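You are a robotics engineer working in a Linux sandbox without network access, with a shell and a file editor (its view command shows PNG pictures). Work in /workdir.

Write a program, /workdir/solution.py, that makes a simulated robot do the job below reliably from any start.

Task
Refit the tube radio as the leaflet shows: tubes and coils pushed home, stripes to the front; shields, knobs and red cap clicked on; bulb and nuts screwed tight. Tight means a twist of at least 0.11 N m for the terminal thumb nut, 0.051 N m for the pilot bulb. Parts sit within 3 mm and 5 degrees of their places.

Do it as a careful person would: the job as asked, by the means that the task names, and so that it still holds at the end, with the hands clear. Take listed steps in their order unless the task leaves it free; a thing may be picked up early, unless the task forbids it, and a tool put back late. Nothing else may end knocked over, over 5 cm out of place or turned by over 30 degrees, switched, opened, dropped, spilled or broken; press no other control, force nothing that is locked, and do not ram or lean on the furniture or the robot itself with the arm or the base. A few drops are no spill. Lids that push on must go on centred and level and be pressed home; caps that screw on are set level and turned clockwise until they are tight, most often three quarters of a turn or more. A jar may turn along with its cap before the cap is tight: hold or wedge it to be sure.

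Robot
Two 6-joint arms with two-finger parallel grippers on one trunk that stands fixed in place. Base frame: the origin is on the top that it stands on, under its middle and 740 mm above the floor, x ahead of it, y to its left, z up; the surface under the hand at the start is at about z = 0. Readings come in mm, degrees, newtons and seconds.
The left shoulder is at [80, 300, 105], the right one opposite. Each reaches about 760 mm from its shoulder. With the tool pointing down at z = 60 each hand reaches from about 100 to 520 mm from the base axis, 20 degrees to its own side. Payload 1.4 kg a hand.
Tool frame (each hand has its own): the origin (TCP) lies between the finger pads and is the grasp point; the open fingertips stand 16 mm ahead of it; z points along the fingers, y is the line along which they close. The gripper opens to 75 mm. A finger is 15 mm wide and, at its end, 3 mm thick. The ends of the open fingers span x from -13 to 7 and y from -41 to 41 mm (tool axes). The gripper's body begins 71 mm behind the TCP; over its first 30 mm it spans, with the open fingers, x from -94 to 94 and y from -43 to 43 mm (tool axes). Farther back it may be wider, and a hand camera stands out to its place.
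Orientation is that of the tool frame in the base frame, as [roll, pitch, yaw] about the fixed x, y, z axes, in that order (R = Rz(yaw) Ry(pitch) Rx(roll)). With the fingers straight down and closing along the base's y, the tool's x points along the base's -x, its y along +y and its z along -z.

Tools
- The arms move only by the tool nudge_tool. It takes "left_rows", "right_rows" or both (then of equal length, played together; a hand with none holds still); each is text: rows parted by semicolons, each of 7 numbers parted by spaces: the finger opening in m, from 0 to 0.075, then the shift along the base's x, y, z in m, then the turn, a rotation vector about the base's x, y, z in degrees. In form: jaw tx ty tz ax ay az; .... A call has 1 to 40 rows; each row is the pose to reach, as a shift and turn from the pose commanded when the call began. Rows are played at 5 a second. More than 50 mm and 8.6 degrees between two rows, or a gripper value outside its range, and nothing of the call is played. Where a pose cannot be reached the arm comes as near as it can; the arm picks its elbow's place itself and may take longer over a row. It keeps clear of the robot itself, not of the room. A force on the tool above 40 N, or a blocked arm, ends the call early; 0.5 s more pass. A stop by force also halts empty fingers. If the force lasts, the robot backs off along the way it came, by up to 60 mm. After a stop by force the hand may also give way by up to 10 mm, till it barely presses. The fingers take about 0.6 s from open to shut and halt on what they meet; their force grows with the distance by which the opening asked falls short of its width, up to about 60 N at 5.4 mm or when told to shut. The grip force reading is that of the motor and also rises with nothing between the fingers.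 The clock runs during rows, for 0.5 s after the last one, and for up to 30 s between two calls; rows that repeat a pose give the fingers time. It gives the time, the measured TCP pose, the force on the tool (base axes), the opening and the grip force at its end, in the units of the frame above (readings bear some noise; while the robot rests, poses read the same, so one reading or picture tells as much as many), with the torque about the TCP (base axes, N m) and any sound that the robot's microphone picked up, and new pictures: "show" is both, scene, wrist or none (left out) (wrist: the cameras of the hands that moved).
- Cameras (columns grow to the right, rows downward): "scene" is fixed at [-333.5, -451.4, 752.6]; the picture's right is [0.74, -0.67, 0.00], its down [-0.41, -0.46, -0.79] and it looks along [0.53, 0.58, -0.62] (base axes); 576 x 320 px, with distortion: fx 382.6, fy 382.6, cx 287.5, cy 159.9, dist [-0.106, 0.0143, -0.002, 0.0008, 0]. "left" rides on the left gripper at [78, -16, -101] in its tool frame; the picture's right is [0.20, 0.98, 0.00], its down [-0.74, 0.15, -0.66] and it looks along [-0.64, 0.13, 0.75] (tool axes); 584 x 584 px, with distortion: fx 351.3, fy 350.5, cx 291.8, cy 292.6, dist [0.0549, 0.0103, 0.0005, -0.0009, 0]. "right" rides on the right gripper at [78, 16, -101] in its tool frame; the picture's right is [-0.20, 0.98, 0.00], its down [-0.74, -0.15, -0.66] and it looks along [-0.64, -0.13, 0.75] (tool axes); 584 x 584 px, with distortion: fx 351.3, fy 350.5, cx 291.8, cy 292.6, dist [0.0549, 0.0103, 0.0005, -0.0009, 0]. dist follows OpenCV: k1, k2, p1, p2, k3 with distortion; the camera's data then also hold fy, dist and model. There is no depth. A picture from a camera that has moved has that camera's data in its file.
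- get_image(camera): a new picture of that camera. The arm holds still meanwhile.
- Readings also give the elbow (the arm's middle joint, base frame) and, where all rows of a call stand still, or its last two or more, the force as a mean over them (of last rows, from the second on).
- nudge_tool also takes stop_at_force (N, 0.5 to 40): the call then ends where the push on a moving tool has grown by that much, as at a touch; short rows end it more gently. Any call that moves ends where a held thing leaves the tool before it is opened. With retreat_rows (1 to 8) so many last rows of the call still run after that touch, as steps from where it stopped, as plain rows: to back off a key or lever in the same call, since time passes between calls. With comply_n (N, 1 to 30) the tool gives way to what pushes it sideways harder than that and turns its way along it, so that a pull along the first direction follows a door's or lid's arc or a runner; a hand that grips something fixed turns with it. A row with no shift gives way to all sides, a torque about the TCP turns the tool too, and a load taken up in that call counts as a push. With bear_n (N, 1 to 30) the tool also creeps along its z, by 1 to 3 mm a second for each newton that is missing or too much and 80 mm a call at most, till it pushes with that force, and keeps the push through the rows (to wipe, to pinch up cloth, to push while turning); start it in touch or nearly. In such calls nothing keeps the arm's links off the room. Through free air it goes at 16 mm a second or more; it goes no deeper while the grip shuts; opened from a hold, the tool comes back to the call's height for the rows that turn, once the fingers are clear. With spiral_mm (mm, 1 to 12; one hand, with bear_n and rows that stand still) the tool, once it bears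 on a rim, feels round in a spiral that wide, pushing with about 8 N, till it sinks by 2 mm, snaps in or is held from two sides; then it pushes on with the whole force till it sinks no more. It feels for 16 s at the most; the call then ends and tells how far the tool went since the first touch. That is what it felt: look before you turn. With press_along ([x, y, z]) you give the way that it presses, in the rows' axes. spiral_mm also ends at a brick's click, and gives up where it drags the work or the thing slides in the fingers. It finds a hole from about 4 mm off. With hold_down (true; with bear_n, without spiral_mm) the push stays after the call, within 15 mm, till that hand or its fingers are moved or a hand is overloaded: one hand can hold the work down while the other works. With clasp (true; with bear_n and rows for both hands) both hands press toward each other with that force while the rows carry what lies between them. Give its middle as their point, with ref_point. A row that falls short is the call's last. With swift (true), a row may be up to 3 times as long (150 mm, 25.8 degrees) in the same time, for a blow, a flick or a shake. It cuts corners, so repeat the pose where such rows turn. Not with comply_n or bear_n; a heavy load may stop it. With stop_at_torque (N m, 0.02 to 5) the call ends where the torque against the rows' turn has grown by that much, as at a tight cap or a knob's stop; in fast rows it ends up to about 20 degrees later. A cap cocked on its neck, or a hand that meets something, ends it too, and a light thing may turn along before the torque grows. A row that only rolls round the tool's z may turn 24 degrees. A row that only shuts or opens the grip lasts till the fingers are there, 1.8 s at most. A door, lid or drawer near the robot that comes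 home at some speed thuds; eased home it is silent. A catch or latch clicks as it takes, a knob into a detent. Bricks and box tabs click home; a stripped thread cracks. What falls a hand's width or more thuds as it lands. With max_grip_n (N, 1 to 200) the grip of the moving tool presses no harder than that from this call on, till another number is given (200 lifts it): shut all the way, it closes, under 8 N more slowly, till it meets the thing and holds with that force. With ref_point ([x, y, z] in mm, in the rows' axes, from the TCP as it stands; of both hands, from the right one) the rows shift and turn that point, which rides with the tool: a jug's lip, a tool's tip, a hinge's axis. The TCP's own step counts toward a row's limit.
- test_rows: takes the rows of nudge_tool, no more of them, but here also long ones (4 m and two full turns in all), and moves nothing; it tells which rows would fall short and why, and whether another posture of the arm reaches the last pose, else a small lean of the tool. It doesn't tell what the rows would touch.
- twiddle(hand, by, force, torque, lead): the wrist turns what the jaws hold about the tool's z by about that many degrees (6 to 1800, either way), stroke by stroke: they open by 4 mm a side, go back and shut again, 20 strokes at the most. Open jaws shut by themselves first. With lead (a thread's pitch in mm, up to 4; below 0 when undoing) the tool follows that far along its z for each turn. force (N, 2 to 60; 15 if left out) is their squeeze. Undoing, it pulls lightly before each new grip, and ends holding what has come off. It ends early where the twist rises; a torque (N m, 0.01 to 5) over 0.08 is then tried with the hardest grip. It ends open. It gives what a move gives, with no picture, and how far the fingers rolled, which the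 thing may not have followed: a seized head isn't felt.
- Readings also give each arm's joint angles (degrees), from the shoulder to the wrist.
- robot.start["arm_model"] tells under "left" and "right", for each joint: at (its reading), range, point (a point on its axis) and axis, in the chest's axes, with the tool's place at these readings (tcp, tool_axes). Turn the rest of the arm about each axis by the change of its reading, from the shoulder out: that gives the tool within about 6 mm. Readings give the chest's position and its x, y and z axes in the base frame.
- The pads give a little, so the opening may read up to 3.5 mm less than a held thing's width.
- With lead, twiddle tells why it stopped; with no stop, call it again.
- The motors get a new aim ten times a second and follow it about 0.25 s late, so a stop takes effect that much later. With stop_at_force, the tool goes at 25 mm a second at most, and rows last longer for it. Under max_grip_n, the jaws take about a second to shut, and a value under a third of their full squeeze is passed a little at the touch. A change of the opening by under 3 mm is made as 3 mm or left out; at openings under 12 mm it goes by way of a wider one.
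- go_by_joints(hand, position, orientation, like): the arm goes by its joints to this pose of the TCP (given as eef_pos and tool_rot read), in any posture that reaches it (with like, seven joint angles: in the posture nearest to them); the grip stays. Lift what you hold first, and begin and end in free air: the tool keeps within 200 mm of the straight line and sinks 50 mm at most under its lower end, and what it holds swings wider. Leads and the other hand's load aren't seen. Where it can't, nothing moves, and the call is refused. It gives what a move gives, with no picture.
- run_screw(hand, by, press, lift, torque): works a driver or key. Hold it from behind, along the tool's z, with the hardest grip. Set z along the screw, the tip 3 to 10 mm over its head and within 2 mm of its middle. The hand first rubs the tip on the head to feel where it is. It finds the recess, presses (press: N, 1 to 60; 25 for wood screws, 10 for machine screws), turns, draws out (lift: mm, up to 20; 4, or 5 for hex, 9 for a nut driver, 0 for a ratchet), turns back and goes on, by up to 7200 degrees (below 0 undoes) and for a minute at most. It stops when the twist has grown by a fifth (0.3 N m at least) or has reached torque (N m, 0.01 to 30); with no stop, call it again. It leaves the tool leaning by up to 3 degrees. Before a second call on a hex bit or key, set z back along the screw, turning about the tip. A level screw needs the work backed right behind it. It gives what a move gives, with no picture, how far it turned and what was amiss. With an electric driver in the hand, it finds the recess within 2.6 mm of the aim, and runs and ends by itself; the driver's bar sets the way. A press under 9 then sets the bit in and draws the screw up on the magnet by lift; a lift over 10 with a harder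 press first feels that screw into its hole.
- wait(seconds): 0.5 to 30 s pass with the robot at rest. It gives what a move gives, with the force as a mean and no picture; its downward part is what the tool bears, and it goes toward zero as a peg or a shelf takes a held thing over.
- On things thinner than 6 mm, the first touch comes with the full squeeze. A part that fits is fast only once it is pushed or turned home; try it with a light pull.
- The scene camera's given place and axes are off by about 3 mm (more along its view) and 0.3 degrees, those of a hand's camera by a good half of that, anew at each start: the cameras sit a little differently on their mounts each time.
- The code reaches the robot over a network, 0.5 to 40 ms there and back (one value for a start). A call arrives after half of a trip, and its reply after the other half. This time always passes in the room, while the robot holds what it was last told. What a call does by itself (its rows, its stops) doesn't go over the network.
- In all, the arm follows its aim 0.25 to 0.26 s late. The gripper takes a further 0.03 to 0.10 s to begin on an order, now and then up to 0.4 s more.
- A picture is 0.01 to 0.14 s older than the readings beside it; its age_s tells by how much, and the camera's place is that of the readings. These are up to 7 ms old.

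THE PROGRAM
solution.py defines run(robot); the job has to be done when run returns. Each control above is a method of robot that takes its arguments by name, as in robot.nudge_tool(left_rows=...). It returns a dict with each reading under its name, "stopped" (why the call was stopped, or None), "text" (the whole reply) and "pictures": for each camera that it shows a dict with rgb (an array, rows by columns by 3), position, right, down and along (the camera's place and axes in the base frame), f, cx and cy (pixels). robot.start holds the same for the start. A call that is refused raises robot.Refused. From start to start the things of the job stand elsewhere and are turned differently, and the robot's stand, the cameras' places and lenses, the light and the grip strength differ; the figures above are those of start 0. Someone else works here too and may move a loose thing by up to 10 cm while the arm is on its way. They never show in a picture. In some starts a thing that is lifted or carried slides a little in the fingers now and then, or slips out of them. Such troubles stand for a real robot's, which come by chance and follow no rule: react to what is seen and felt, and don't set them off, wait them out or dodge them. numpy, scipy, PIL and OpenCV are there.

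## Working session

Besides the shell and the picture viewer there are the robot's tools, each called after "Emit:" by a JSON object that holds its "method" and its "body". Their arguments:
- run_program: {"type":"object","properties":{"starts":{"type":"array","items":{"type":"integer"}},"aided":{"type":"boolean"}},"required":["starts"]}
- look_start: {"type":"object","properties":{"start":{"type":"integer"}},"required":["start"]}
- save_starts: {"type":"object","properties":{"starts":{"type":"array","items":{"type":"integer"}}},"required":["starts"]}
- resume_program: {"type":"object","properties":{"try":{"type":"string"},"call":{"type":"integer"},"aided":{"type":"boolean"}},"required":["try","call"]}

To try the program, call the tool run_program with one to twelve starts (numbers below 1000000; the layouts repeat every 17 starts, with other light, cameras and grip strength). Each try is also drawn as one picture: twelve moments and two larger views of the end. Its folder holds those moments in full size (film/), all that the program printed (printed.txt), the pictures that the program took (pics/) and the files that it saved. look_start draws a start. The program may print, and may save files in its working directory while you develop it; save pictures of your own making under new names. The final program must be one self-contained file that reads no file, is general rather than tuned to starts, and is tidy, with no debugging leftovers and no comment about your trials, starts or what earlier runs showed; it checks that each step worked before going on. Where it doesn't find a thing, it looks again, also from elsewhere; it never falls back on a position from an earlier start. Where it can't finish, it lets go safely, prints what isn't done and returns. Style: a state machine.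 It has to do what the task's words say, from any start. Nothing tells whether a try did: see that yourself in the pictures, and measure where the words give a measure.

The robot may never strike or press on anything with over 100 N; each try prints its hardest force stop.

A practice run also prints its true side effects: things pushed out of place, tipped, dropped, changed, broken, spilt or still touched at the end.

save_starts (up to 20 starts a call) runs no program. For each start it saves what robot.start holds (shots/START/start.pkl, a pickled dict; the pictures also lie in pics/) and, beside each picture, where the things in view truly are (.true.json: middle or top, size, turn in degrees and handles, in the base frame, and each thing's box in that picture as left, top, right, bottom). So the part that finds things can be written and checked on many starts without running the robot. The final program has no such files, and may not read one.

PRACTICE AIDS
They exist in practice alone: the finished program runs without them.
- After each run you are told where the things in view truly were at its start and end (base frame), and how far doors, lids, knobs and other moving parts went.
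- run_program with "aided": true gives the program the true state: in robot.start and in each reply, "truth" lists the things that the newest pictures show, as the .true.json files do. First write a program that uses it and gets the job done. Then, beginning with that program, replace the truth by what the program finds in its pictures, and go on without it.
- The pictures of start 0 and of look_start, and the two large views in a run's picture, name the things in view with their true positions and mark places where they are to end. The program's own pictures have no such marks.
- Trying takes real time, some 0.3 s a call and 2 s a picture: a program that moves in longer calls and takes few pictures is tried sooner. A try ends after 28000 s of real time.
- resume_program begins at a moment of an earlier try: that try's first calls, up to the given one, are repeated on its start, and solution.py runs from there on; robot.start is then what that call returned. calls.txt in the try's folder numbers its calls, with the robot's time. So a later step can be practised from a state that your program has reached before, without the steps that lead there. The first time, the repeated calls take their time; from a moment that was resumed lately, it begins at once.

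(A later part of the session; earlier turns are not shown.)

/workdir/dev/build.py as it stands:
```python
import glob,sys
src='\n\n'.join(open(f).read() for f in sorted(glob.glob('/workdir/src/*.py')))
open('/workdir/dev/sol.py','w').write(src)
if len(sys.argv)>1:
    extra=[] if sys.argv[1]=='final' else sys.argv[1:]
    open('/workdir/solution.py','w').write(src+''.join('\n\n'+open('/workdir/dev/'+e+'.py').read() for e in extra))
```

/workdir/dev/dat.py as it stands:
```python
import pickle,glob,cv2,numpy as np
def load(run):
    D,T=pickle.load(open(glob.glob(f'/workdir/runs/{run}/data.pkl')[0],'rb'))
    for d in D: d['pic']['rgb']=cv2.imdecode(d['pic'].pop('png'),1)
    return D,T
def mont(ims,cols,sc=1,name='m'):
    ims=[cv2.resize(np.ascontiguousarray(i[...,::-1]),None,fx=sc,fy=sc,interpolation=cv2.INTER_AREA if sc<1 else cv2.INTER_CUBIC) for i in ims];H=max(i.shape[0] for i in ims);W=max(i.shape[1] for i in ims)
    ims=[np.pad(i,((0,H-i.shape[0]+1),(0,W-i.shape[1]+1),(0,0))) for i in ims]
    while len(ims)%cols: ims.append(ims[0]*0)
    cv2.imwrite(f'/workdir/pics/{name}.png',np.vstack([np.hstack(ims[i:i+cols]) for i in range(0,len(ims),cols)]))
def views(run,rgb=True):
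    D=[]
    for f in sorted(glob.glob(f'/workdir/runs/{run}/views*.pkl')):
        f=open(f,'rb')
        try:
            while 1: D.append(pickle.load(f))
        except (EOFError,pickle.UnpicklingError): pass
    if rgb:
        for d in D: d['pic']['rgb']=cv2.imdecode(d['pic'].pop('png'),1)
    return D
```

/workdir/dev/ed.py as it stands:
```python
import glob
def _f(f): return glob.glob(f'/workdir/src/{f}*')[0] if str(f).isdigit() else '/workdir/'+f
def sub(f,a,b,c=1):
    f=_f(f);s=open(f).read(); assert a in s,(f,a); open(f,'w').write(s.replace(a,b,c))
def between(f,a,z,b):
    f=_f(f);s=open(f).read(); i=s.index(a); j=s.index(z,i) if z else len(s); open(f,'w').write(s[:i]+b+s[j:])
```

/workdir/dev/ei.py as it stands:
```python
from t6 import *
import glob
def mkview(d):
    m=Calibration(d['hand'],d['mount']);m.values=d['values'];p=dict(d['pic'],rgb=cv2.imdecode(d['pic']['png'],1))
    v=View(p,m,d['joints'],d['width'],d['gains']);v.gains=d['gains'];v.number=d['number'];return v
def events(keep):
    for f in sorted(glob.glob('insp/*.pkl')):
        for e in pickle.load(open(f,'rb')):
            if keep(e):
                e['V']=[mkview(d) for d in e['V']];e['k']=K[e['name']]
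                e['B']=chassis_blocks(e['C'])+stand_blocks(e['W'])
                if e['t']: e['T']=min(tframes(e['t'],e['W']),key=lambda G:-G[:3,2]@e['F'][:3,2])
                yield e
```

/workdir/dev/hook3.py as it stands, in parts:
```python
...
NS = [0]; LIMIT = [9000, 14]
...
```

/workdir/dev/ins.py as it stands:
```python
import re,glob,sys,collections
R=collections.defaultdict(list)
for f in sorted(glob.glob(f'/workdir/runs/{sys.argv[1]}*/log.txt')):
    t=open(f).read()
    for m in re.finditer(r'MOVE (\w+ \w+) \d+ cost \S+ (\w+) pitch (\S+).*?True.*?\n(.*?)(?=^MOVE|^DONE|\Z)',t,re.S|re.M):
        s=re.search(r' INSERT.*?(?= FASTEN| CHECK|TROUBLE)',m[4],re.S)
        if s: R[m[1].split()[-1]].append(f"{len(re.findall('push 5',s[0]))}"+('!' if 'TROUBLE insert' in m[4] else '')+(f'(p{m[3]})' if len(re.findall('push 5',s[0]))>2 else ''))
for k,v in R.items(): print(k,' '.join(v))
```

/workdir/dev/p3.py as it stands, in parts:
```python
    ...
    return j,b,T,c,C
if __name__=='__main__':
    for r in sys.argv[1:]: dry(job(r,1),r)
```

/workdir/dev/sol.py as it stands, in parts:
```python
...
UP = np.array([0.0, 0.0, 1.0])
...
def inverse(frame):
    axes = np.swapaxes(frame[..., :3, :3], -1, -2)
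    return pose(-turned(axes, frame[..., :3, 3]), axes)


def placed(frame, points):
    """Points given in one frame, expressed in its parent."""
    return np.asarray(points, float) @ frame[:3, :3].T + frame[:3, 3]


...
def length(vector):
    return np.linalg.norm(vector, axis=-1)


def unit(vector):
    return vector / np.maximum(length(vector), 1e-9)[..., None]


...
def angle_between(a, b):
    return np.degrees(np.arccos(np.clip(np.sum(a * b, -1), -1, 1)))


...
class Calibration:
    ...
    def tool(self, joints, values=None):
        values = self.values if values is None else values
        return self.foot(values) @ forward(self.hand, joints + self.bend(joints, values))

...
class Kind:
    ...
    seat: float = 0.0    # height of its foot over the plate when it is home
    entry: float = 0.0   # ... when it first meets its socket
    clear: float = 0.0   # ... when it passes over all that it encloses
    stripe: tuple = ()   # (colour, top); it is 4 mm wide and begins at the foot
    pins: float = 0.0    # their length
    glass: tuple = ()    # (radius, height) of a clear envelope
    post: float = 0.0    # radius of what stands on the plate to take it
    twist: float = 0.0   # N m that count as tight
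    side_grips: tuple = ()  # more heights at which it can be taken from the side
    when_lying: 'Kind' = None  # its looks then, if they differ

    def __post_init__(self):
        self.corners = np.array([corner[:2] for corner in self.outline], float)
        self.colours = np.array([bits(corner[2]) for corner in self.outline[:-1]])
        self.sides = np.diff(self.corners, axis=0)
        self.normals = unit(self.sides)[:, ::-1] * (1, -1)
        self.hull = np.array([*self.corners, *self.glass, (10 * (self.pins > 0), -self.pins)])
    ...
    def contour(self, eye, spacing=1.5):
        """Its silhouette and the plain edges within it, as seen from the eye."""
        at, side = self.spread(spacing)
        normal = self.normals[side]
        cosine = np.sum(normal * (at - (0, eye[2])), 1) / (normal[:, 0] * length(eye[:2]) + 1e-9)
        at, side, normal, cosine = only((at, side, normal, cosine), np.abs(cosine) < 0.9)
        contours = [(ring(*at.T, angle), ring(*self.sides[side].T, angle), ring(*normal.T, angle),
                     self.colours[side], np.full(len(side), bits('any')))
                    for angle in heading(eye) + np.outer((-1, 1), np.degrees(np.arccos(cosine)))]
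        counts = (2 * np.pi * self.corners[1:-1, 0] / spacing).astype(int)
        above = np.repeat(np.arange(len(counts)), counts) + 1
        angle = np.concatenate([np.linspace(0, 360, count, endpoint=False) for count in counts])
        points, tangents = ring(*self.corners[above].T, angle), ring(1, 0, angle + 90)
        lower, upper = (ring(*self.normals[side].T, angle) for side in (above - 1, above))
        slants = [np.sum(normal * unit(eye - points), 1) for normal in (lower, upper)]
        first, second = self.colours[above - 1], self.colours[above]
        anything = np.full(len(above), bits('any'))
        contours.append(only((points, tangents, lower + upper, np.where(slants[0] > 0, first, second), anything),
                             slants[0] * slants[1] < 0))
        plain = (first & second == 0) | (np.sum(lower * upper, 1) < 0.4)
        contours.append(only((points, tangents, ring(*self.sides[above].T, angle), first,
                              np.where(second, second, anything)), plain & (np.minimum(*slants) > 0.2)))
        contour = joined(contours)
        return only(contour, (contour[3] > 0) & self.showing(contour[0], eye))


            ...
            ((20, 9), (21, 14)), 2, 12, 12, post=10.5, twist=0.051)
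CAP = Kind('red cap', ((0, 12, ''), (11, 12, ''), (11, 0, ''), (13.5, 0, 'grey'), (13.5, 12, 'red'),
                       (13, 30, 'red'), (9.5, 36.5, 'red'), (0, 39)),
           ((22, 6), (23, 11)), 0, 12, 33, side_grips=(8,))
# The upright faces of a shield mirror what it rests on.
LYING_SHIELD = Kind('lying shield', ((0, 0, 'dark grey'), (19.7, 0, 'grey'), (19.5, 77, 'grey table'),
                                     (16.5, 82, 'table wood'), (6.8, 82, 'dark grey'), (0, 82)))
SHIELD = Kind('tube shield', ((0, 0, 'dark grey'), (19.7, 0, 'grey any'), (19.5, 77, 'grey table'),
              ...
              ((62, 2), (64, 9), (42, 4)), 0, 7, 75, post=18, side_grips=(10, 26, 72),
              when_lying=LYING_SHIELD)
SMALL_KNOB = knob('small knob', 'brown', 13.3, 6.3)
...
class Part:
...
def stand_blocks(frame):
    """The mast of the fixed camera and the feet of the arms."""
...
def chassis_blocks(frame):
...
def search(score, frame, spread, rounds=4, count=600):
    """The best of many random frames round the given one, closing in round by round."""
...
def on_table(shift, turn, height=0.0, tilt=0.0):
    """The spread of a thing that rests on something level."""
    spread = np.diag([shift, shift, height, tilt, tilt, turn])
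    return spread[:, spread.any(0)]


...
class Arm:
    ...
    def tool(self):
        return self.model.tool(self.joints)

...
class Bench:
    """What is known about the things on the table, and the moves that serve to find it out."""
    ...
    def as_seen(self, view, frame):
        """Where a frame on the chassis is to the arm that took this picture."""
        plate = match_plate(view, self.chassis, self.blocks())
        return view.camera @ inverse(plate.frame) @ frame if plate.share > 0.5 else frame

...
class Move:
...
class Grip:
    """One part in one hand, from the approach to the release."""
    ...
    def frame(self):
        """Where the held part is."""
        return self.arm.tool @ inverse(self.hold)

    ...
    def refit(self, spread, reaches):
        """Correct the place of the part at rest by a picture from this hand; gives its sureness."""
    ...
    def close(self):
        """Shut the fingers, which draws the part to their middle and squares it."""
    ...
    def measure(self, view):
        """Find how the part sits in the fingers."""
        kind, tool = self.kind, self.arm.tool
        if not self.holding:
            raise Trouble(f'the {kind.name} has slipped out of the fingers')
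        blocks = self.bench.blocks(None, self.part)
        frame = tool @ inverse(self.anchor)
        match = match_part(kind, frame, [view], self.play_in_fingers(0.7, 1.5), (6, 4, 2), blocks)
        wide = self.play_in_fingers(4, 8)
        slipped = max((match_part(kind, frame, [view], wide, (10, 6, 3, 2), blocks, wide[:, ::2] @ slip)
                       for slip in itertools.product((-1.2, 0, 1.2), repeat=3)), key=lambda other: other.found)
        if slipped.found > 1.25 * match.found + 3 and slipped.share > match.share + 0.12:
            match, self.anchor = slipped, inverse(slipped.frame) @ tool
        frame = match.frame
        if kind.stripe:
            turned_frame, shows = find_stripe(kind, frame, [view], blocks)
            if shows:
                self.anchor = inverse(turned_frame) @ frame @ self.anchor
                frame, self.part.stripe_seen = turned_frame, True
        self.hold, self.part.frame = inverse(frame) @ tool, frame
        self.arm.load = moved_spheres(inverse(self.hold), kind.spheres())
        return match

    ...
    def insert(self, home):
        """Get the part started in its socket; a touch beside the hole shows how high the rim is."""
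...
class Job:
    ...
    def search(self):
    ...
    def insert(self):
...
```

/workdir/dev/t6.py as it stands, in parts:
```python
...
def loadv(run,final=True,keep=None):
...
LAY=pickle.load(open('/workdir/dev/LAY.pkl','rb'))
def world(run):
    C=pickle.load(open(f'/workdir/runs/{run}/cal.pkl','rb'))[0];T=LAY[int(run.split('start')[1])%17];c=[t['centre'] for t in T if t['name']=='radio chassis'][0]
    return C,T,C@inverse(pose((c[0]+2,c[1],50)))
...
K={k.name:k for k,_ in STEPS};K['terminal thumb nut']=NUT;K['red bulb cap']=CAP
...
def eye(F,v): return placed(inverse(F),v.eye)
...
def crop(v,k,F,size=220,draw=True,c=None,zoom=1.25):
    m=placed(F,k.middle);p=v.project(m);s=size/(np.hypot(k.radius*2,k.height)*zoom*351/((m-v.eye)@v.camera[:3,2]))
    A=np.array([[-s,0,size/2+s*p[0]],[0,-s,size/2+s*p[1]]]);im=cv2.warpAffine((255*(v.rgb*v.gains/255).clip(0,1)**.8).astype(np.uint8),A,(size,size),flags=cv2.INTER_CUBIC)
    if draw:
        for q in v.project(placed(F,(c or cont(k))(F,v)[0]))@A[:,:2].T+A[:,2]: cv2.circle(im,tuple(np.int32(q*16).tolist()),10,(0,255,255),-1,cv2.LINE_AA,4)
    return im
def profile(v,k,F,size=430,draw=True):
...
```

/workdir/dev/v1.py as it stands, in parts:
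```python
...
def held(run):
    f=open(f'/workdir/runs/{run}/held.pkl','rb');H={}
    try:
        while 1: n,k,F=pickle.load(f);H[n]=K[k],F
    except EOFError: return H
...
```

```bash
cd /workdir/dev; python ins.py 026 | cut -c1-200; n=$(grep -n "TROUBLE insert red cap" ../runs/026_start61/log.txt | cut -d: -f1); m=$(grep -n "MOVE red cap" ../runs/026_start61/log.txt | head -1| cut -d: -f1); sed -n "$m,${n}p" ../runs/026_start61/log.txt | grep -vE "push (3|8|11) |line|plate \[0. 0. 0. 0. 0. 0.\]" | cut -c1-150 | head -56
```

```text
nut 0! 6(p0) 2 1 1 1 1 1 1 2 1 1 1 2 1 1 1 1 1 1 1
bulb 2 2 2 2 1 2 2 1 2
cap 1 1 8!(p90) 1 6(p-54) 1 1 2 1 1
knob 2 2 2 1 1 2 1 2 1 1 2 1 1 1 2 1 1 2 1 1 1 1 1 1 1 1 1
coil 1 1 1 1 1 1 1 1 1 1 1 1 1 1 1 1 1 1 1 1 1 1 1 1 1 1 1
tube 1 1 0! 1 1 1 1 1 1 1 1 1 2 1 1 1 1 1 1 3(p18) 1 1 1 1 1 1 1 1 1 2 1 1 1 1 1 1 1 1 1
shield 1 2 2 3(p-60) 1 2 1 2 1 1 1 1 1 1 2
MOVE red cap 1027 cost 13.5 right pitch 90 [280. -291.1 13.3] -> [225.1 -472.5 13.8] False wider 0 cpu 1.2
 PICK  1026.7 real 1174 cpu 36
  refit 114 [0. -0. 0.2 0. -0. 0.1] 0.68 False T[-0. 0.1 0.5] y-145/125 t90/92
  refit 115 [-0. -0.5 -0. -0. -0. 1.4] 0.38 False T[0.3 0.2 0.5] y-145/126 t90/92
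  close [0.4 0. -0. -0.1 0.2 0.] 26.2 trim [-0.9 -0.5 -2.2]
  meas 116 [-0.9 -0.1 0.1 0. -2.4 -0.2] 0.60/24 T[-0.2 -0.4 -0.] y-19/-47 t90/90 
 SET_DOWN  1043.7 real 1186 cpu 36
  meas 117 [-0. 0.1 -0. -0. -0.1 0.1] 0.66/26 T[-0.8 -0.1 0.7] y35/138 t92/91 
 INSPECT  1058.2 real 1201 cpu 37
   look [240. -460. 13.3] (118, 'right', '[-77.2 -65.7 134.9]')
   look [240. -460. 13.3] (119, 'right', '[-16.5 8.4 209.]')
  stock +redcap58![238. -459. 13.] -redcap57![240. -460. 13.] missing []
  insp 119 0.57 (0.58, '[-1.8 0.9 0.]', 'T[-0.2 -0.9 0.7] y-50/130 t90/92')
 PLAN s10 1063.8 real 1207 cpu 38
   objection 6 1 1 5 56 25.
   objection 6 1 1 6 56 25.
   objection 6 1 1 4 56 25.
   objection 6 1 1 7 56 25.
   objection 6 1 1 3 56 25.
MOVE red cap 1064 cost 6.5 right pitch 54 [238.2 -459.1 13.3] -> [254. -36. 50.] True wider 0 cpu 0.2
 PICK  1063.8 real 1208 cpu 38
  refit 120 [0.4 -0.4 -0. -0. 0. -0.1] 0.65 False T[-0.6 -0.5 0.7] y-50/130 t90/92
  refit 121 [0. -0.4 0. 0. 0. 0.4] 0.56 False T[-0.5 -0.2 0.7] y-50/130 t90/92
  close [0.2 0. 0.5 -0.2 0.1 -0.1] 26.2 trim [-1.5 -0.8 -2.1]
  meas 122 [-1.2 0.5 0.2 -0.2 -1.1 0.2] 0.57/46 T[0.1 0.4 1.7] y-45/97 t90/90 
 INSERT  1079.5 real 1220 cpu 39
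  meas 123 [-0.3 -0.7 -0.5 0.3 -0.3 -0.2] 0.69/53 T[-0.6 -1.2 1.2] y-99/-10 t0/0 
  plate [-0.5 -1. -0.2 -0. 0.1 0.1]
  meas 124 [-3.9 0.4 3.2 -0.1 -8.1 0.] 0.79/60 T[-0.3 -3.6 0.5] y-99/-10 t0/8 SLIP
  plate [-0.2 -0.8 -0.5 -0.1 -0. -0.]
   push 5 [0.1 0.9 12.5 1.7 -1.4] [1. 5.2 0.1] 
   push 14 [-2.6 -0.8 9.4 1.5 -0.6] [-0.2 3.3 12.2] 
   push 1 [0.6 1.8 12.8 2.2 -1.4] [1.4 3.6 0.3] 
  touched [0.1 0.9 -0.7]
  meas 125 [-0.9 -0.1 0.1 0. -1.2 -0.] 0.77/58 T[-1.4 -3.8 1.1] y-97/-9 t5/4 
  plate [-0. -1.6 -0.4 -0.2 0.1 -0.1]
  feel 2 1 [1. 4.1 21.4]
   push 5 [0.1 2.2 20.4 2.3 -2.1] [2.4 6.1 0.8] 
   push 14 [-2.2 0.9 9.8 1.6 -1.7] [3.5 7.7 6.3] 
   push 1 [0.4 4.3 13.9 2.6 -2.5] [-1.5 4.1 -4.3] 
  touched [0.4 2.2 -1.7]
  meas 126 [-1.6 -0.5 -0.3 0.2 -1.5 -0.1] 0.74/58 T[-0.7 -6.2 1.] y-98/-9 t6/5 
  plate [-0.8 -1.7 -0.8 -0.2 0.2 -0.1]
  feel 3 3 [0.4 -2.1 31.7]
   push 5 [-0.4 -2.6 32. 1.7 0.3] [-0.9 0.5 4.6] 
   push 14 [-3.2 -4.6 28.5 1.1 0.9] [-1.6 0.3 13.3] 
   push 1 [0.3 -2.4 33. 1.7 0.1] [-2.1 -1.2 0.2] 
  touched [1. 5.9 -4.5]
  meas 127 [-1.4 -1.3 -0.4 0.7 -0.9 -0.1] 0.51/45 T[-4.3 -12.4 4.8] y-97/-10 t8/3 
  plate [0.2 -1.5 -1. -0.2 0. -0.1]
  feel 2 5 [-5.6 -7.7 -3.2]
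   push 5 [-7.2 -6.7 -3.5 -2.9 3.2] [-1.7 -5.1 11.7] 
   push 14 [-7.8 -8.6 -8.2 -3.2 3.3] [-2.9 -6.1 18.6] 
   push 1 [-5.9 -6.3 -2.9 -2.5 3.] [-2.6 -4.8 7.1] 
  touched [0. 0. 0.]
  meas 128 [0.7 -0.2 0.2 0.2 0.5 -0.1] 0.54/47 T[-4.8 -13. 6.5] y-98/-11 t15/4 
```

```bash
cd /workdir/dev; export OMP_NUM_THREADS=1 OPENBLAS_NUM_THREADS=1; cat sl.py; python sl.py 026 3.2 | cut -c1-170
```

```text
import re,glob,sys,numpy as np
N=0
for f in sorted(glob.glob(f'/workdir/runs/{sys.argv[1]}*/log.txt')):
    t=open(f).read()
    for m in re.finditer(r'MOVE (\w+ \w+) (\d+) cost \S+ (\w+) pitch (\S+)[^\n]*\n(.*?)(?=^MOVE|^DONE|\Z)',t,re.S|re.M):
        s=m[5].split('push')[0];L=re.findall(r'meas (\d+) \[(.*?)\] (\S+) T\[(.*?)\] (\S+ \S+) ?(SLIP)?',s);R=re.findall(r'refit.*T\[(.*?)\]',s);N+=bool(L)
        T=[np.linalg.norm(np.array(l[3].split(),float)) for l in L]
        if L and (any(l[5] for l in L) or max(T)>float(sys.argv[2])):
            print(f.split('/')[3][9:],m[1].split()[1],m[2],'p'+m[4],'R',R[-1] if R else '',*[f'| {l[0]} '+(f'SLIP[{l[1]}] ' if l[5] else '')+f'{l[2]} T {l[3]} {l[4].split()[1]}' for l in L[:2]+[l for l in L[2:] if l[5]]])
print(N)
60 bulb 796 p-42 R -2.9 1.7 0.2 | 94 1.00/18 T -3.2 0.8 -0.6 t90/90 | 95 0.99/17 T -2.9 0.7 1.1 t1/0
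60 knob 1221 p30 R -3.8 1.7 -0.1 | 140 SLIP[1.7 -0.3 -2. 0. -0.4 0.] 0.77/52 T -0.2 0.3 -1.7 t1/0 | 141 0.85/57 T -2.5 0.2 0.5 t0/1
60 coil 1361 p36 R -3.9 1.5 -0.4 | 157 0.57/111 T -4.2 1.7 -0.1 t0/1 | 158 0.55/106 T -2.6 0.8 2.2 t1/0
60 tube 1554 p24 R -2.3 -0.5 -0. | 181 0.86/119 T -1.5 -0.3 -0.2 t1/1 | 182 SLIP[-0.3 -0. 0.9 0.2 1.4 0.6] 0.77/108 T -3.3 -0.8 1.5 t0/2
60 shield 1655 p-48 R -1.8 3.8 -0.1 | 195 0.74/92 T -2.2 3.3 0.4 t90/90 | 196 0.63/78 T -1. 2.4 0.1 t1/0
61 cap 1064 p54 R -0.5 -0.2 0.7 | 122 0.57/46 T 0.1 0.4 1.7 t90/90 | 123 0.69/53 T -0.6 -1.2 1.2 t0/0 | 124 SLIP[-3.9 0.4 3.2 -0.1 -8.1 0.] 0.79/60 T -0.3 -3.6 0.5 t0/8
61 tube 1881 p12 R -0.2 0.5 0.1 | 194 0.70/88 T 1.5 -1.3 0.5 t1/1 | 195 0.64/80 T -0.6 -0.2 -0.7 t0/0 | 196 SLIP[-0.1 0.2 0.6 -0.3 1.4 -0.3] 0.68/86 T -1.5 -0.4 0.2 t0/2
62 bulb 792 p-54 R 0.4 -0.1 0.9 | 95 SLIP[-1.8 0. -1.3 -0. 0.6 0.] 0.75/11 T 0. -0. -0.7 t87/89 | 96 0.64/9 T 0.2 0.3 -1.1 t2/0
62 cap 998 p-54 R -0.3 0.1 0.9 | 114 0.70/32 T 0.1 0.6 -0.3 t90/91 | 115 0.55/25 T -0.6 -0.2 -0.3 t1/1 | 116 SLIP[-2.1 0.1 -2.1 -0. -6.6 -0.] 0.63/36 T 0.3 0.9 0.6 t2/7
62 coil 1554 p12 R -0.3 -0. 0.2 | 171 SLIP[-0.6 0.1 -0.7 -0.2 0.5 -0.6] 0.62/114 T -1.3 0.6 0.5 t1/1 | 172 0.64/116 T -0.9 0.3 1.1 t0/0
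62 tube 2073 p60 R 1.5 -0. 0.8 | 236 SLIP[-2.9 -1.1 0.9 -1.9 0.4 -2.1] 0.77/81 T -1. 0.3 1.1 t2/1 | 237 0.70/75 T 0.7 1.7 0.2 t1/1
62 tube 2129 p18 R 1.1 1.1 0.5 | 242 0.54/96 T 0.2 1.2 0.2 t1/1 | 243 0.55/98 T -0.1 0.1 0.3 t0/0 | 244 SLIP[-3.1 -0.4 1.7 -0.2 -1.5 -0.7] 0.63/109 T -3.3 1.1 1. t1/1
63 shield 1808 p75 R -1.2 2.4 0.4 | 214 SLIP[-0.4 0.8 0.5 -0.2 -1.4 0.5] 0.56/74 T -0.4 1. 0.8 t90/89 | 215 0.82/109 T 0.2 -0.5 -0.5 t2/1
64 cap 1124 p-54 R -0.8 1.2 0.4 | 132 0.79/37 T -0.7 0.6 0. t90/91 | 133 0.59/28 T -2.9 0.5 1.5 t1/1
64 knob 1321 p12 R -1.5 4.1 -0. | 159 0.60/39 T -3.5 4.3 0.1 t0/1 | 160 0.87/61 T -0.6 -0. 1.4 t2/1
64 coil 1406 p12 R -0.4 -0. 0.2 | 168 SLIP[-1.5 -0. -0.3 -0.4 -0.4 -1.] 0.78/142 T -0.9 -0.5 0.5 t0/0 | 169 0.73/137 T 0.1 -0.7 0.8 t1/0
64 shield 1737 p-60 R 1.2 3.7 0.8 | 209 0.81/103 T -1.5 3.7 0.7 t90/89 | 210 0.62/81 T 1.7 1.5 -1.4 t1/2
64 shield 1891 p54 R 2.1 -1.8 0.3 | 228 0.51/64 T 0.6 1.5 -0.6 t90/90 | 229 0.68/85 T 0.4 0.2 -0.4 t1/0 | 230 SLIP[0.7 0.3 -0.9 -0.1 -0.6 0.1] 0.76/95 T 1.6 -0.2 -0.7 t1/
64 tube 1969 p36 R 2.2 0.4 0.3 | 236 SLIP[-1.9 -0.4 2.1 0.1 0.2 -0.3] 0.86/173 T -0.9 -0.4 1.2 t1/1 | 237 0.75/149 T -0.2 -0.5 0.9 t1/1
66 nut 255 p48 R 0.9 0.9 0.2 | 55 SLIP[-0.8 0.1 1.7 0. 2.5 -0.] 0.83/36 T -1.7 -0.3 1.3 t1/3 | 56 0.65/28 T -1.3 -0.2 1.1 t3/0
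66 cap 1077 p-42 R -0.2 2.2 0.8 | 126 SLIP[-0.5 0.2 3.3 -0. 4.9 0.] 0.57/29 T -3.1 2.2 0.9 t89/86 | 127 0.78/39 T 0.2 0.1 3.3 t3/1
66 knob 1309 p12 R -1.1 1.4 -0.3 | 154 SLIP[-1.3 -0. -2.6 -0.1 -0.2 0.] 0.65/38 T -0.4 0.9 -0.2 t0/0 | 155 0.72/40 T 0.6 1. -0.5 t0/0
67 cap 1064 p-78 R -0.7 0.5 0.9 | 125 0.50/27 T -3.8 1.3 2. t89/93 | 126 0.66/36 T -3.9 1.1 2.3 t88/92
67 knob 1252 p48 R 1.9 2.9 0.6 | 147 0.58/27 T 2.3 2. 0.7 t0/1 | 148 0.45/21 T 3. -1.1 0.3 t0/0
67 shield 1838 p75 R -0.6 2.9 0.3 | 221 SLIP[1.1 -0.8 0.6 0.2 -0.6 -0.5] 0.50/67 T -0.3 0.2 1. t91/90 | 222 0.87/116 T 0.6 -1. 0.1 t1/1
70 knob 1217 p24 R -1.3 3.1 0.3 | 154 SLIP[4.3 -0.1 -0.3 -0.1 1.7 0.1] 0.71/58 T -1.1 0.1 -0.5 t0/2 | 155 0.81/65 T -1. 0.3 0. t2/1
157
```

```bash
cd /workdir/dev; export OMP_NUM_THREADS=1 OPENBLAS_NUM_THREADS=1; cat > hv.py <<'E'
from t6 import *
def held(run):
    H=[];f=open(f'/workdir/runs/{run}/held.pkl','rb')
    try:
        while 1:H.append(pickle.load(f))
    except EOFError:pass
    return {h[0]:h for h in H}
if __name__=='__main__':
  ims=[]
  for a in sys.argv[1:]:
    r,ns=a.split(':');run=r.replace('_','_start');ns=[int(n) for n in ns.split(',')];H=held(run)
    for v in loadv(run,False,lambda i,d:i in ns):
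        _,name,F=H[v.number]
        for dr in (1,0)[:1+(v.number==ns[0])][::-1]:
            im=crop(v,K[name],F,300,draw=dr,zoom=1.15);cv2.putText(im,f'{r} {v.number}',(2,12),0,.45,(255,255,0));ims.append(im)
  mont(ims,5,name='hv')
E
python hv.py 026_61:123,124 026_62:115,116 026_66:127 026_64:133
```

```text
(no output)
```

View /workdir/pics/hv.png

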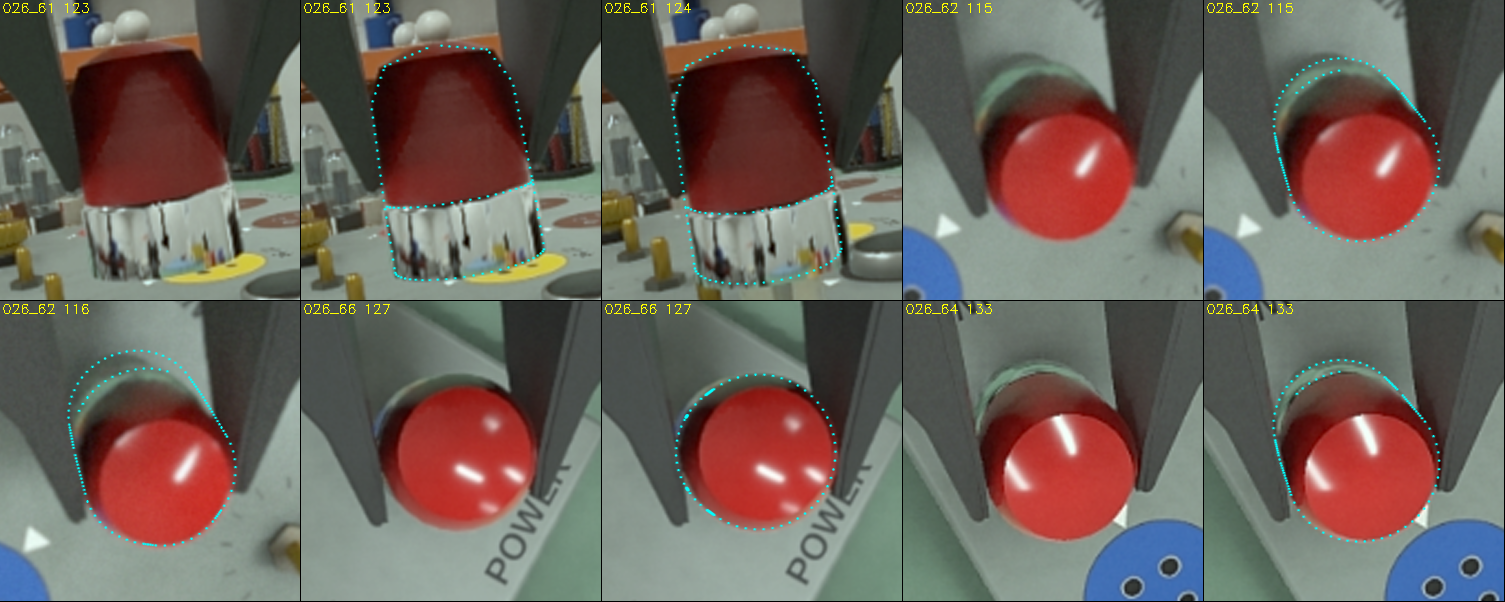

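```bash
cd /workdir/dev; export OMP_NUM_THREADS=1 OPENBLAS_NUM_THREADS=1; cat > cap1.py <<'E'
from ei import *
from hv import held
ims=[]
for e in events(lambda e:e['name']=='red cap' and e['tag']=='refit' and e['t']):
    v=e['V'][0];c=unit(eye(e['F'],v)-CAP.middle)[2]
    if abs(c)<.3 and length(eye(e['F'],v))<150 and len(ims)<3: ims.append(profile(v,CAP,e['F'],480));print(c)
H=held('026_start61')
for v in loadv('026_start61',False,lambda i,d:i in (123,)): ims.append(profile(v,CAP,H[123][2],480));print(eye(H[123][2],v))
mont(ims,4,name='hv');print([t for t in LAY[0] if 'cap' in t['name']])
E
python cap1.py
```

```text
0.05356716455560456
0.045562904424898014
0.04608455557068056
[-136.6   17.5   28.7]
[{'name': 'red bulb cap', 'centre': [462.0, -179.0, 14.0], 'size': [27.0, 27.0, 39.0], 'yaw': -116.0, 'tilt': 90, 'foot_top_z': [0.0, 27.0], 'box': [442, 198, 518, 249]}]
```

View /workdir/pics/hv.png

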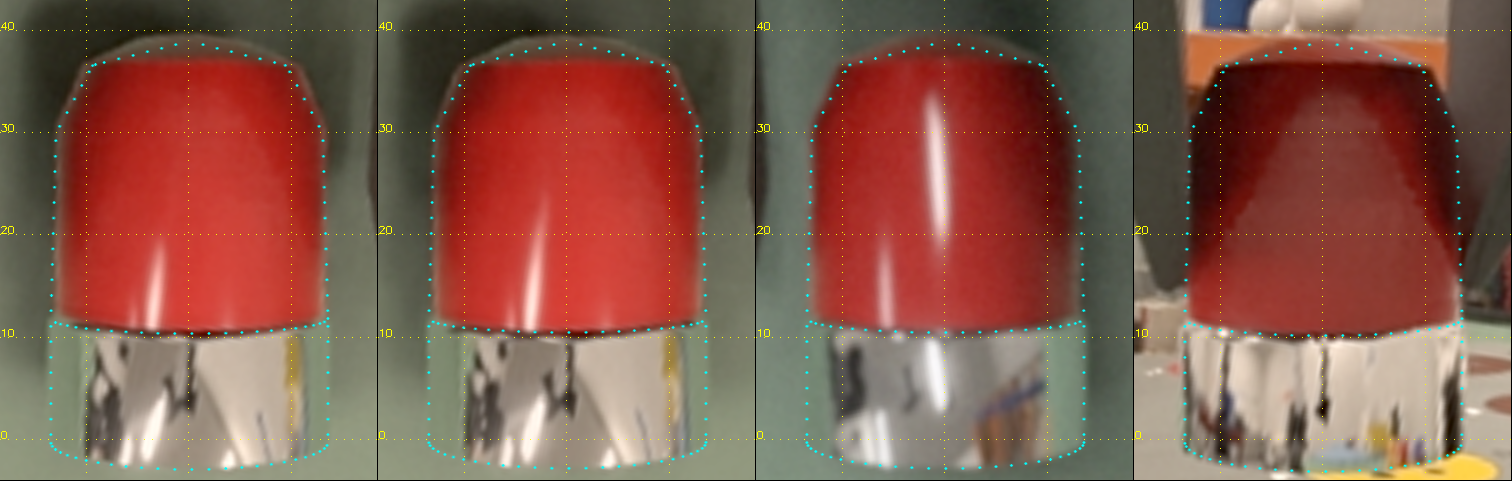

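```bash
cd /workdir/dev; export OMP_NUM_THREADS=1 OPENBLAS_NUM_THREADS=1; cat > mk_held.py <<'E'
# sequences refit, refit, meas... up to the first push -> seqs/<run>.pkl
from t6 import *
import re,glob
os.makedirs('seqs',exist_ok=True)
for path in sorted(sum([glob.glob(f'/workdir/runs/{p}_start*') for p in sys.argv[1:]],[])):
    run=os.path.basename(path);C,T,W=world(run);D=views(run,False);H={};f=open(path+'/held.pkl','rb')
    try:
        while 1:h=pickle.load(f);H[h[0]]=h
    except EOFError:pass
    out=[]
    for m in re.finditer(r'MOVE (\w+ \w+) (\d+) cost \S+ (\w+) pitch (\S+)[^\n]*\n(.*?)(?=^MOVE|^DONE|\Z)',open(path+'/log.txt').read(),re.S|re.M):
        s=m[5].split('push')[0];R=[int(x) for x in re.findall(r'refit (\d+)',s)];M=[int(x) for x in re.findall(r'meas (\d+)',s)]
        if len(R)==2 and len(M)>=3 and 'INSERT' in s and 'TROUBLE' not in s:
            k=K[m[1]];F=H[M[-1]][2];t=sorted([t for t in D[M[-1]]['truth'] if K.get(t['name']) is k],key=lambda t:length(placed(W,t['centre'])-placed(F,k.middle)))
            if t: out.append(dict(run=run,name=m[1],clock=m[2],pitch=m[4],F0=H[R[0]][2],F=F,t=t[0],V=[dict(D[i],truth=None,number=i) for i in R+M],C=C,W=W))
    pickle.dump(out,open(f'seqs/{run}.pkl','wb'))
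E
python mk_held.py 026
cat > rp.py <<'E'
from ei import *
from types import SimpleNamespace as NS
from multiprocessing import Pool
class A:
    jaw=0;heard=''
    def __init__(s,V): s.V=list(V)
    def look(s): s.v=s.V.pop(0);s.model=s.v.model;s.tool=s.model.tool(s.v.joints);return s.v
    def set_jaw(s,*a,**k): s.width=s.V[0].width
def replay(e):
    k=K[e['name']];V=[mkview(d) for d in e['V']];a=A(V);B=chassis_blocks(e['C'])+stand_blocks(e['W'])
    b=NS(blocks=lambda *x:B,views=[],chassis=e['C']);p=Part(k,e['F0'],.5)
    g=Grip(b,p,Move(0,a,inverse(e['F0'])@V[1].model.tool(V[1].joints),k.opening,None,True))
    g.refit(on_table(2.5,2*p.lying,.6),(12,8,4,2));g.refit(on_table(1.5,2*p.lying,.5),(6,3,2));g.close();sl=''
    while a.V:
        an=g.anchor;m=g.measure(a.look());sl+='.S'[length((inverse(an)-inverse(g.anchor))[:3,3])>.01]
    P=Bench.as_seen(b,a.v,e['W']);d=placed(P,e['t']['centre'])-placed(g.frame,k.middle)
    return e['name'].split()[1],length(d[:2]),abs(angle_between(g.frame[:3,2],UP)-e['t']['tilt']),m.share,sl,f"{e['run'][9:]} {e['clock']} p{e['pitch']} #{a.v.number}",d[2]
def one(f): return [replay(e) for e in pickle.load(open(f,'rb')) if re.search(sys.argv[1],e['name'])]
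if __name__=='__main__':
  R=sum(Pool(2).map(one,sorted(glob.glob('seqs/*.pkl'))),[])
  for n in sorted({r[0] for r in R}):
    Q=[r for r in R if r[0]==n];E=np.array([r[1:4] for r in Q])
    print(f'{n:7}{len(Q):3} xy med {np.median(E[:,0]):.2f} rms {np.sqrt(np.mean(E[:,0]**2)):.2f} tilt {np.sqrt(np.mean(E[:,1]**2)):.1f} share {E[:,2].mean():.2f} slips {sum("S" in r[4] for r in Q)} ',' | '.join(f'{r[5]} {r[4]} {r[1]:.1f}/{r[2]:.0f}' for r in Q if r[1]>2.5 or r[2]>3.5))
E
time python rp.py .
cat > /tmp/e.py <<'E'
import sys;sys.path.insert(0,'/workdir/dev')
from ed import *
sub(30,"""(13.5, 0, 'grey'), (13.5, 12, 'red'),
                       (13, 30, 'red'), (9.5, 36.5, 'red'), (0, 39)),""","""(13.5, 0, 'grey'), (13.3, 12, 'red'),
                       (12.8, 29.5, 'red'), (10.8, 36.2, 'red'), (6, 38.2, 'red'), (0, 39)),""")
sub(30,"np.sum(lower * upper, 1) < 0.4)","np.sum(lower * upper, 1) < 0.64)")
E
python /tmp/e.py; python build.py; python rp.py .
```

```text
multiprocessing.pool.RemoteTraceback: 
"""
Traceback (most recent call last):
  File "/workdir/dev/rp.py", line 18, in one
    def one(f): return [replay(e) for e in pickle.load(open(f,'rb')) if re.search(sys.argv[1],e['name'])]
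                        ~~~~~~^^^
  File "/workdir/dev/rp.py", line 15, in replay
    an=g.anchor;m=g.measure(a.look());sl+='.S'[length((inverse(an)-inverse(g.anchor))[:3,3])>.01]
                                          ~~~~^^^^^^^^^^^^^^^^^^^^^^^^^^^^^^^^^^^^^^^^^^^^^^^^^^^
TypeError: string indices must be integers, not 'numpy.bool'
"""

The above exception was the direct cause of the following exception:

Traceback (most recent call last):
  File "/workdir/dev/rp.py", line 20, in <module>
    R=sum(Pool(2).map(one,sorted(glob.glob('seqs/*.pkl'))),[])
          ~~~~~~~~~~~^^^^^^^^^^^^^^^^^^^^^^^^^^^^^^^^^^^^^
TypeError: string indices must be integers, not 'numpy.bool'

real	0m1.663s
user	0m2.153s
sys	0m0.164s
multiprocessing.pool.RemoteTraceback: 
"""
Traceback (most recent call last):
  File "/workdir/dev/rp.py", line 18, in one
    def one(f): return [replay(e) for e in pickle.load(open(f,'rb')) if re.search(sys.argv[1],e['name'])]
                        ~~~~~~^^^
  File "/workdir/dev/rp.py", line 15, in replay
    an=g.anchor;m=g.measure(a.look());sl+='.S'[length((inverse(an)-inverse(g.anchor))[:3,3])>.01]
                                          ~~~~^^^^^^^^^^^^^^^^^^^^^^^^^^^^^^^^^^^^^^^^^^^^^^^^^^^
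TypeError: string indices must be integers, not 'numpy.bool'
"""

The above exception was the direct cause of the following exception:

Traceback (most recent call last):
  File "/workdir/dev/rp.py", line 20, in <module>
    R=sum(Pool(2).map(one,sorted(glob.glob('seqs/*.pkl'))),[])
          ~~~~~~~~~~~^^^^^^^^^^^^^^^^^^^^^^^^^^^^^^^^^^^^^
TypeError: string indices must be integers, not 'numpy.bool'
```

```bash
cd /workdir/dev; export OMP_NUM_THREADS=1 OPENBLAS_NUM_THREADS=1; sed -i "s/sl+='.S'\[length((inverse(an)-inverse(g.anchor))\[:3,3\])>.01\]/sl+='.S'[int(length((inverse(an)-inverse(g.anchor))[:3,3])>.01)]/" rp.py; echo new; time python rp.py .; cp sol.py /tmp/sol_new.py; cp final_pre026.py sol.py; echo old; python rp.py .; cp /tmp/sol_new.py sol.py
```

```text
new
bulb     9 xy med 0.62 rms 0.65 tilt 0.9 share 0.78 slips 2  
cap      9 xy med 1.36 rms 2.60 tilt 3.0 share 0.63 slips 3  61 1064 p54 #124 ..S 5.5/7 | 61 1383 p54 #139 S.S 4.4/4
coil    24 xy med 0.63 rms 1.18 tilt 0.7 share 0.64 slips 2  
knob    25 xy med 0.51 rms 0.90 tilt 0.7 share 0.76 slips 2  70 1217 p24 #156 ... 2.8/1
nut     19 xy med 1.02 rms 1.11 tilt 41.3 share 0.67 slips 0  55 329 p0 #72 ... 1.9/180
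shield  14 xy med 0.77 rms 1.02 tilt 0.5 share 0.75 slips 2  
tube    35 xy med 1.13 rms 1.40 tilt 0.8 share 0.67 slips 4  60 1554 p24 #183 .S. 2.8/1 | 60 2112 p24 #245 ... 2.9/1 | 62 2129 p18 #244 ..S 3.6/0
old
bulb     9 xy med 0.61 rms 0.66 tilt 1.7 share 0.82 slips 1  55 1094 p-54 #128 ... 0.6/5
cap      9 xy med 1.17 rms 1.99 tilt 3.3 share 0.63 slips 3  61 1064 p54 #124 ..S 5.0/8 | 62 998 p-54 #116 ..S 0.9/5
coil    24 xy med 0.63 rms 1.18 tilt 0.7 share 0.64 slips 2  
knob    25 xy med 0.54 rms 0.70 tilt 0.8 share 0.85 slips 4  
nut     19 xy med 1.02 rms 1.11 tilt 41.3 share 0.67 slips 0  55 329 p0 #72 ... 1.9/180
shield  14 xy med 0.78 rms 1.03 tilt 0.5 share 0.71 slips 2  
tube    35 xy med 1.13 rms 1.40 tilt 0.8 share 0.67 slips 4  60 1554 p24 #183 .S. 2.8/1 | 60 2112 p24 #245 ... 2.9/1 | 62 2129 p18 #244 ..S 3.6/0
real	1m16.714s
user	2m13.667s
sys	0m2.025s
```

```bash
cd /workdir/dev; export OMP_NUM_THREADS=1 OPENBLAS_NUM_THREADS=1; cat > /tmp/e.py <<'E'
import sys;sys.path.insert(0,'/workdir/dev')
from ed import *
sub(30,"np.sum(lower * upper, 1) < 0.64)","np.sum(lower * upper, 1) < 0.4) | (self.corners[above, 1] == self.crease)")
sub(30,"    side_grips: tuple = ()","    crease: float = -1.0  # height of a blunt corner that shows as an edge\n    side_grips: tuple = ()")
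sub(30,"0, 12, 33, side_grips=(8,))","0, 12, 33, crease=36.2, side_grips=(8,))")
sub(30,"(6.8, 82, 'dark grey'), (0, 82)))","(6.8, 82, 'dark grey'), (0, 82)), crease=82)")
sub(30,"              when_lying=LYING_SHIELD)","              crease=82, when_lying=LYING_SHIELD)")
E
python /tmp/e.py; python build.py
python - <<'E'
s=open('sol.py').read()
s=s.replace("        if slipped.found > 1.25 * match.found + 3 and","        self.log=getattr(self,'log',[])+[(match.share,slipped.share,inverse(match.frame)@tool,inverse(slipped.frame)@tool,slipped.found > 1.25 * match.found + 3 and slipped.share > match.share + 0.12)]\n        if slipped.found > 1.25 * match.found + 3 and")
open('sol.py','w').write(s)
s=open('rp.py').read()
s=s.replace("    return e['name']","""    def er(h): x=placed(P,e['t']['centre'])-placed(a.tool@inverse(h),k.middle);return length(x[:2])
    if 'S' in sl: print(e['run'][9:],e['name'],e['pitch'],*[f'| {l[0]:.2f} e{er(l[2]):.1f}'+(f' S {l[1]:.2f} e{er(l[3]):.1f}' if l[4] else '') for l in g.log],flush=True)
    return e['name']""")
open('rp2.py','w').write(s)
E
python rp2.py .; python build.py
```

```text
61 red cap 54 | 0.51 e3.1 | 0.68 e2.9 | 0.54 e3.4 S 0.69 e5.5
61 red cap 54 | 0.34 e1.0 S 0.59 e3.9 | 0.54 e4.0 | 0.43 e4.0 S 0.61 e4.4
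61 slim tube 12 | 0.71 e0.5 | 0.65 e0.5 | 0.54 e0.5 S 0.69 e0.7
60 small knob 30 | 0.57 e1.8 S 0.76 e0.3 | 0.83 e0.5 | 0.80 e0.5
60 slim tube 24 | 0.86 e1.3 | 0.58 e1.5 S 0.76 e2.7 | 0.73 e2.8
62 pilot bulb -54 | 0.17 e1.8 S 0.78 e0.8 | 0.66 e0.7 | 0.83 e0.8
62 small knob 12 | 0.52 e1.2 S 0.70 e2.3 | 0.79 e1.4 | 0.72 e1.4
62 red coil 12 | 0.48 e0.5 S 0.63 e0.4 | 0.64 e0.3 | 0.64 e0.3
62 power tube 18 | 0.54 e1.3 | 0.56 e1.3 | 0.45 e1.7 S 0.62 e3.6
63 tube shield 75 | 0.41 e1.4 S 0.55 e1.4 | 0.77 e0.7 | 0.80 e1.0
66 red cap -42 | 0.24 e1.3 S 0.40 e2.0 | 0.67 e1.7 | 0.63 e1.7
66 small knob 12 | 0.46 e1.1 S 0.65 e0.5 | 0.70 e0.5 | 0.83 e0.5
64 blue coil 12 | 0.56 e0.4 S 0.78 e0.2 | 0.73 e0.1 | 0.73 e0.2
64 rectifier tube 36 | 0.66 e0.5 S 0.86 e1.3 | 0.77 e1.4 | 0.75 e1.5
67 tube shield 75 | 0.37 e0.5 S 0.51 e0.2 | 0.87 e0.6 | 0.70 e0.3
70 small knob 24 | 0.33 e5.4 S 0.71 e1.6 | 0.82 e1.5 | 0.83 e1.5
bulb     9 xy med 0.61 rms 0.66 tilt 1.7 share 0.82 slips 1  55 1094 p-54 #128 ... 0.6/5
cap      9 xy med 1.36 rms 2.60 tilt 3.0 share 0.63 slips 3  61 1064 p54 #124 ..S 5.5/7 | 61 1383 p54 #139 S.S 4.4/4
coil    24 xy med 0.63 rms 1.18 tilt 0.7 share 0.64 slips 2  
knob    25 xy med 0.54 rms 0.70 tilt 0.8 share 0.85 slips 4  
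nut     19 xy med 1.02 rms 1.11 tilt 41.3 share 0.67 slips 0  55 329 p0 #72 ... 1.9/180
shield  14 xy med 0.77 rms 1.02 tilt 0.5 share 0.75 slips 2  
tube    35 xy med 1.13 rms 1.40 tilt 0.8 share 0.67 slips 4  60 1554 p24 #183 .S. 2.8/1 | 60 2112 p24 #245 ... 2.9/1 | 62 2129 p18 #244 ..S 3.6/0
```

```bash
cd /workdir/dev; export OMP_NUM_THREADS=1 OPENBLAS_NUM_THREADS=1; python - <<'E'
import sys;sys.path.insert(0,'/workdir/dev')
from ed import *
sub(80,"slipped.share > match.share + 0.12","slipped.share > match.share + 0.185")
E
python build.py; cp sol.py /tmp/s0.py; sed -i "s/for r in Q if r\[1\]>2.5 or r\[2\]>3.5))/for r in Q if r[1]>2.5 or r[2]>3.5),[round(float(r[1]),1) for r in Q]*(sys.argv[1]!='.'))/" rp.py
t(){ python - "$@" <<'E'
import sys
s=open('/tmp/s0.py').read()
for a,b in zip(sys.argv[1::2],sys.argv[2::2]): assert a in s,a; s=s.replace(a,b)
open('sol.py','w').write(s)
E
python rp.py cap; }
t; t "36.2" "36"; t "crease=36.2" "crease=-1"; t "(13.5, 0, 'grey'), (13.3, 12, 'red')" "(13.5, 0, 'grey'), (13.5, 0.6, ''), (13.5, 11.4, 'grey'), (13.3, 12, 'red')" "36.2" "36";  t "(13.5, 0, 'grey'), (13.3, 12, 'red')" "(13.5, 0, 'grey table dark'), (13.3, 12, 'red')" "36.2" "36"; t "(12.8, 29.5, 'red'), (10.8, 36.2, 'red'), (6, 38.2, 'red')" "(12.7, 29, 'red'), (10.4, 36, 'red')" "crease=36.2" "crease=36"; t "(12.8, 29.5, 'red'), (10.8, 36.2, 'red'), (6, 38.2, 'red')" "(13, 30, 'red'), (9.5, 36.5, 'red')"; python build.py
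```

```text
cap      9 xy med 1.11 rms 2.01 tilt 0.9 share 0.57 slips 2  61 1064 p54 #124 ... 3.4/2 | 61 1383 p54 #139 S.. 4.0/0 [1.4, 3.4, 4.0, 1.0, 0.6, 1.1, 0.8, 1.6, 0.7]
cap      9 xy med 1.07 rms 2.02 tilt 0.9 share 0.57 slips 2  61 1064 p54 #124 ... 3.4/2 | 61 1383 p54 #139 S.. 4.2/0 [1.4, 3.4, 4.2, 1.1, 0.6, 1.0, 0.6, 1.6, 0.7]
cap      9 xy med 1.36 rms 2.15 tilt 0.9 share 0.60 slips 2  61 1064 p54 #124 ... 3.5/2 | 61 1383 p54 #139 S.. 4.3/0 [1.4, 3.5, 4.3, 1.1, 0.6, 1.1, 1.8, 1.6, 0.8]
cap      9 xy med 1.21 rms 1.76 tilt 1.1 share 0.56 slips 2  61 1064 p54 #124 ... 2.8/0 | 61 1383 p54 #139 S.. 3.4/0 [1.5, 2.8, 3.4, 1.1, 0.7, 1.2, 0.8, 1.5, 0.4]
cap      9 xy med 1.14 rms 1.43 tilt 1.0 share 0.72 slips 1  61 1064 p54 #124 ... 2.9/0 [1.4, 2.9, 0.3, 1.1, 0.7, 1.1, 1.7, 1.3, 0.5]
cap      9 xy med 1.09 rms 1.59 tilt 0.8 share 0.60 slips 1  61 1064 p54 #124 ... 3.3/2 [1.5, 3.3, 0.7, 1.1, 0.7, 0.9, 1.9, 1.5, 0.6]
cap      9 xy med 1.15 rms 2.07 tilt 2.8 share 0.61 slips 1  61 1064 p54 #124 ..S 5.1/8 [1.4, 5.1, 0.7, 0.9, 0.7, 1.2, 2.2, 1.5, 0.7]
```

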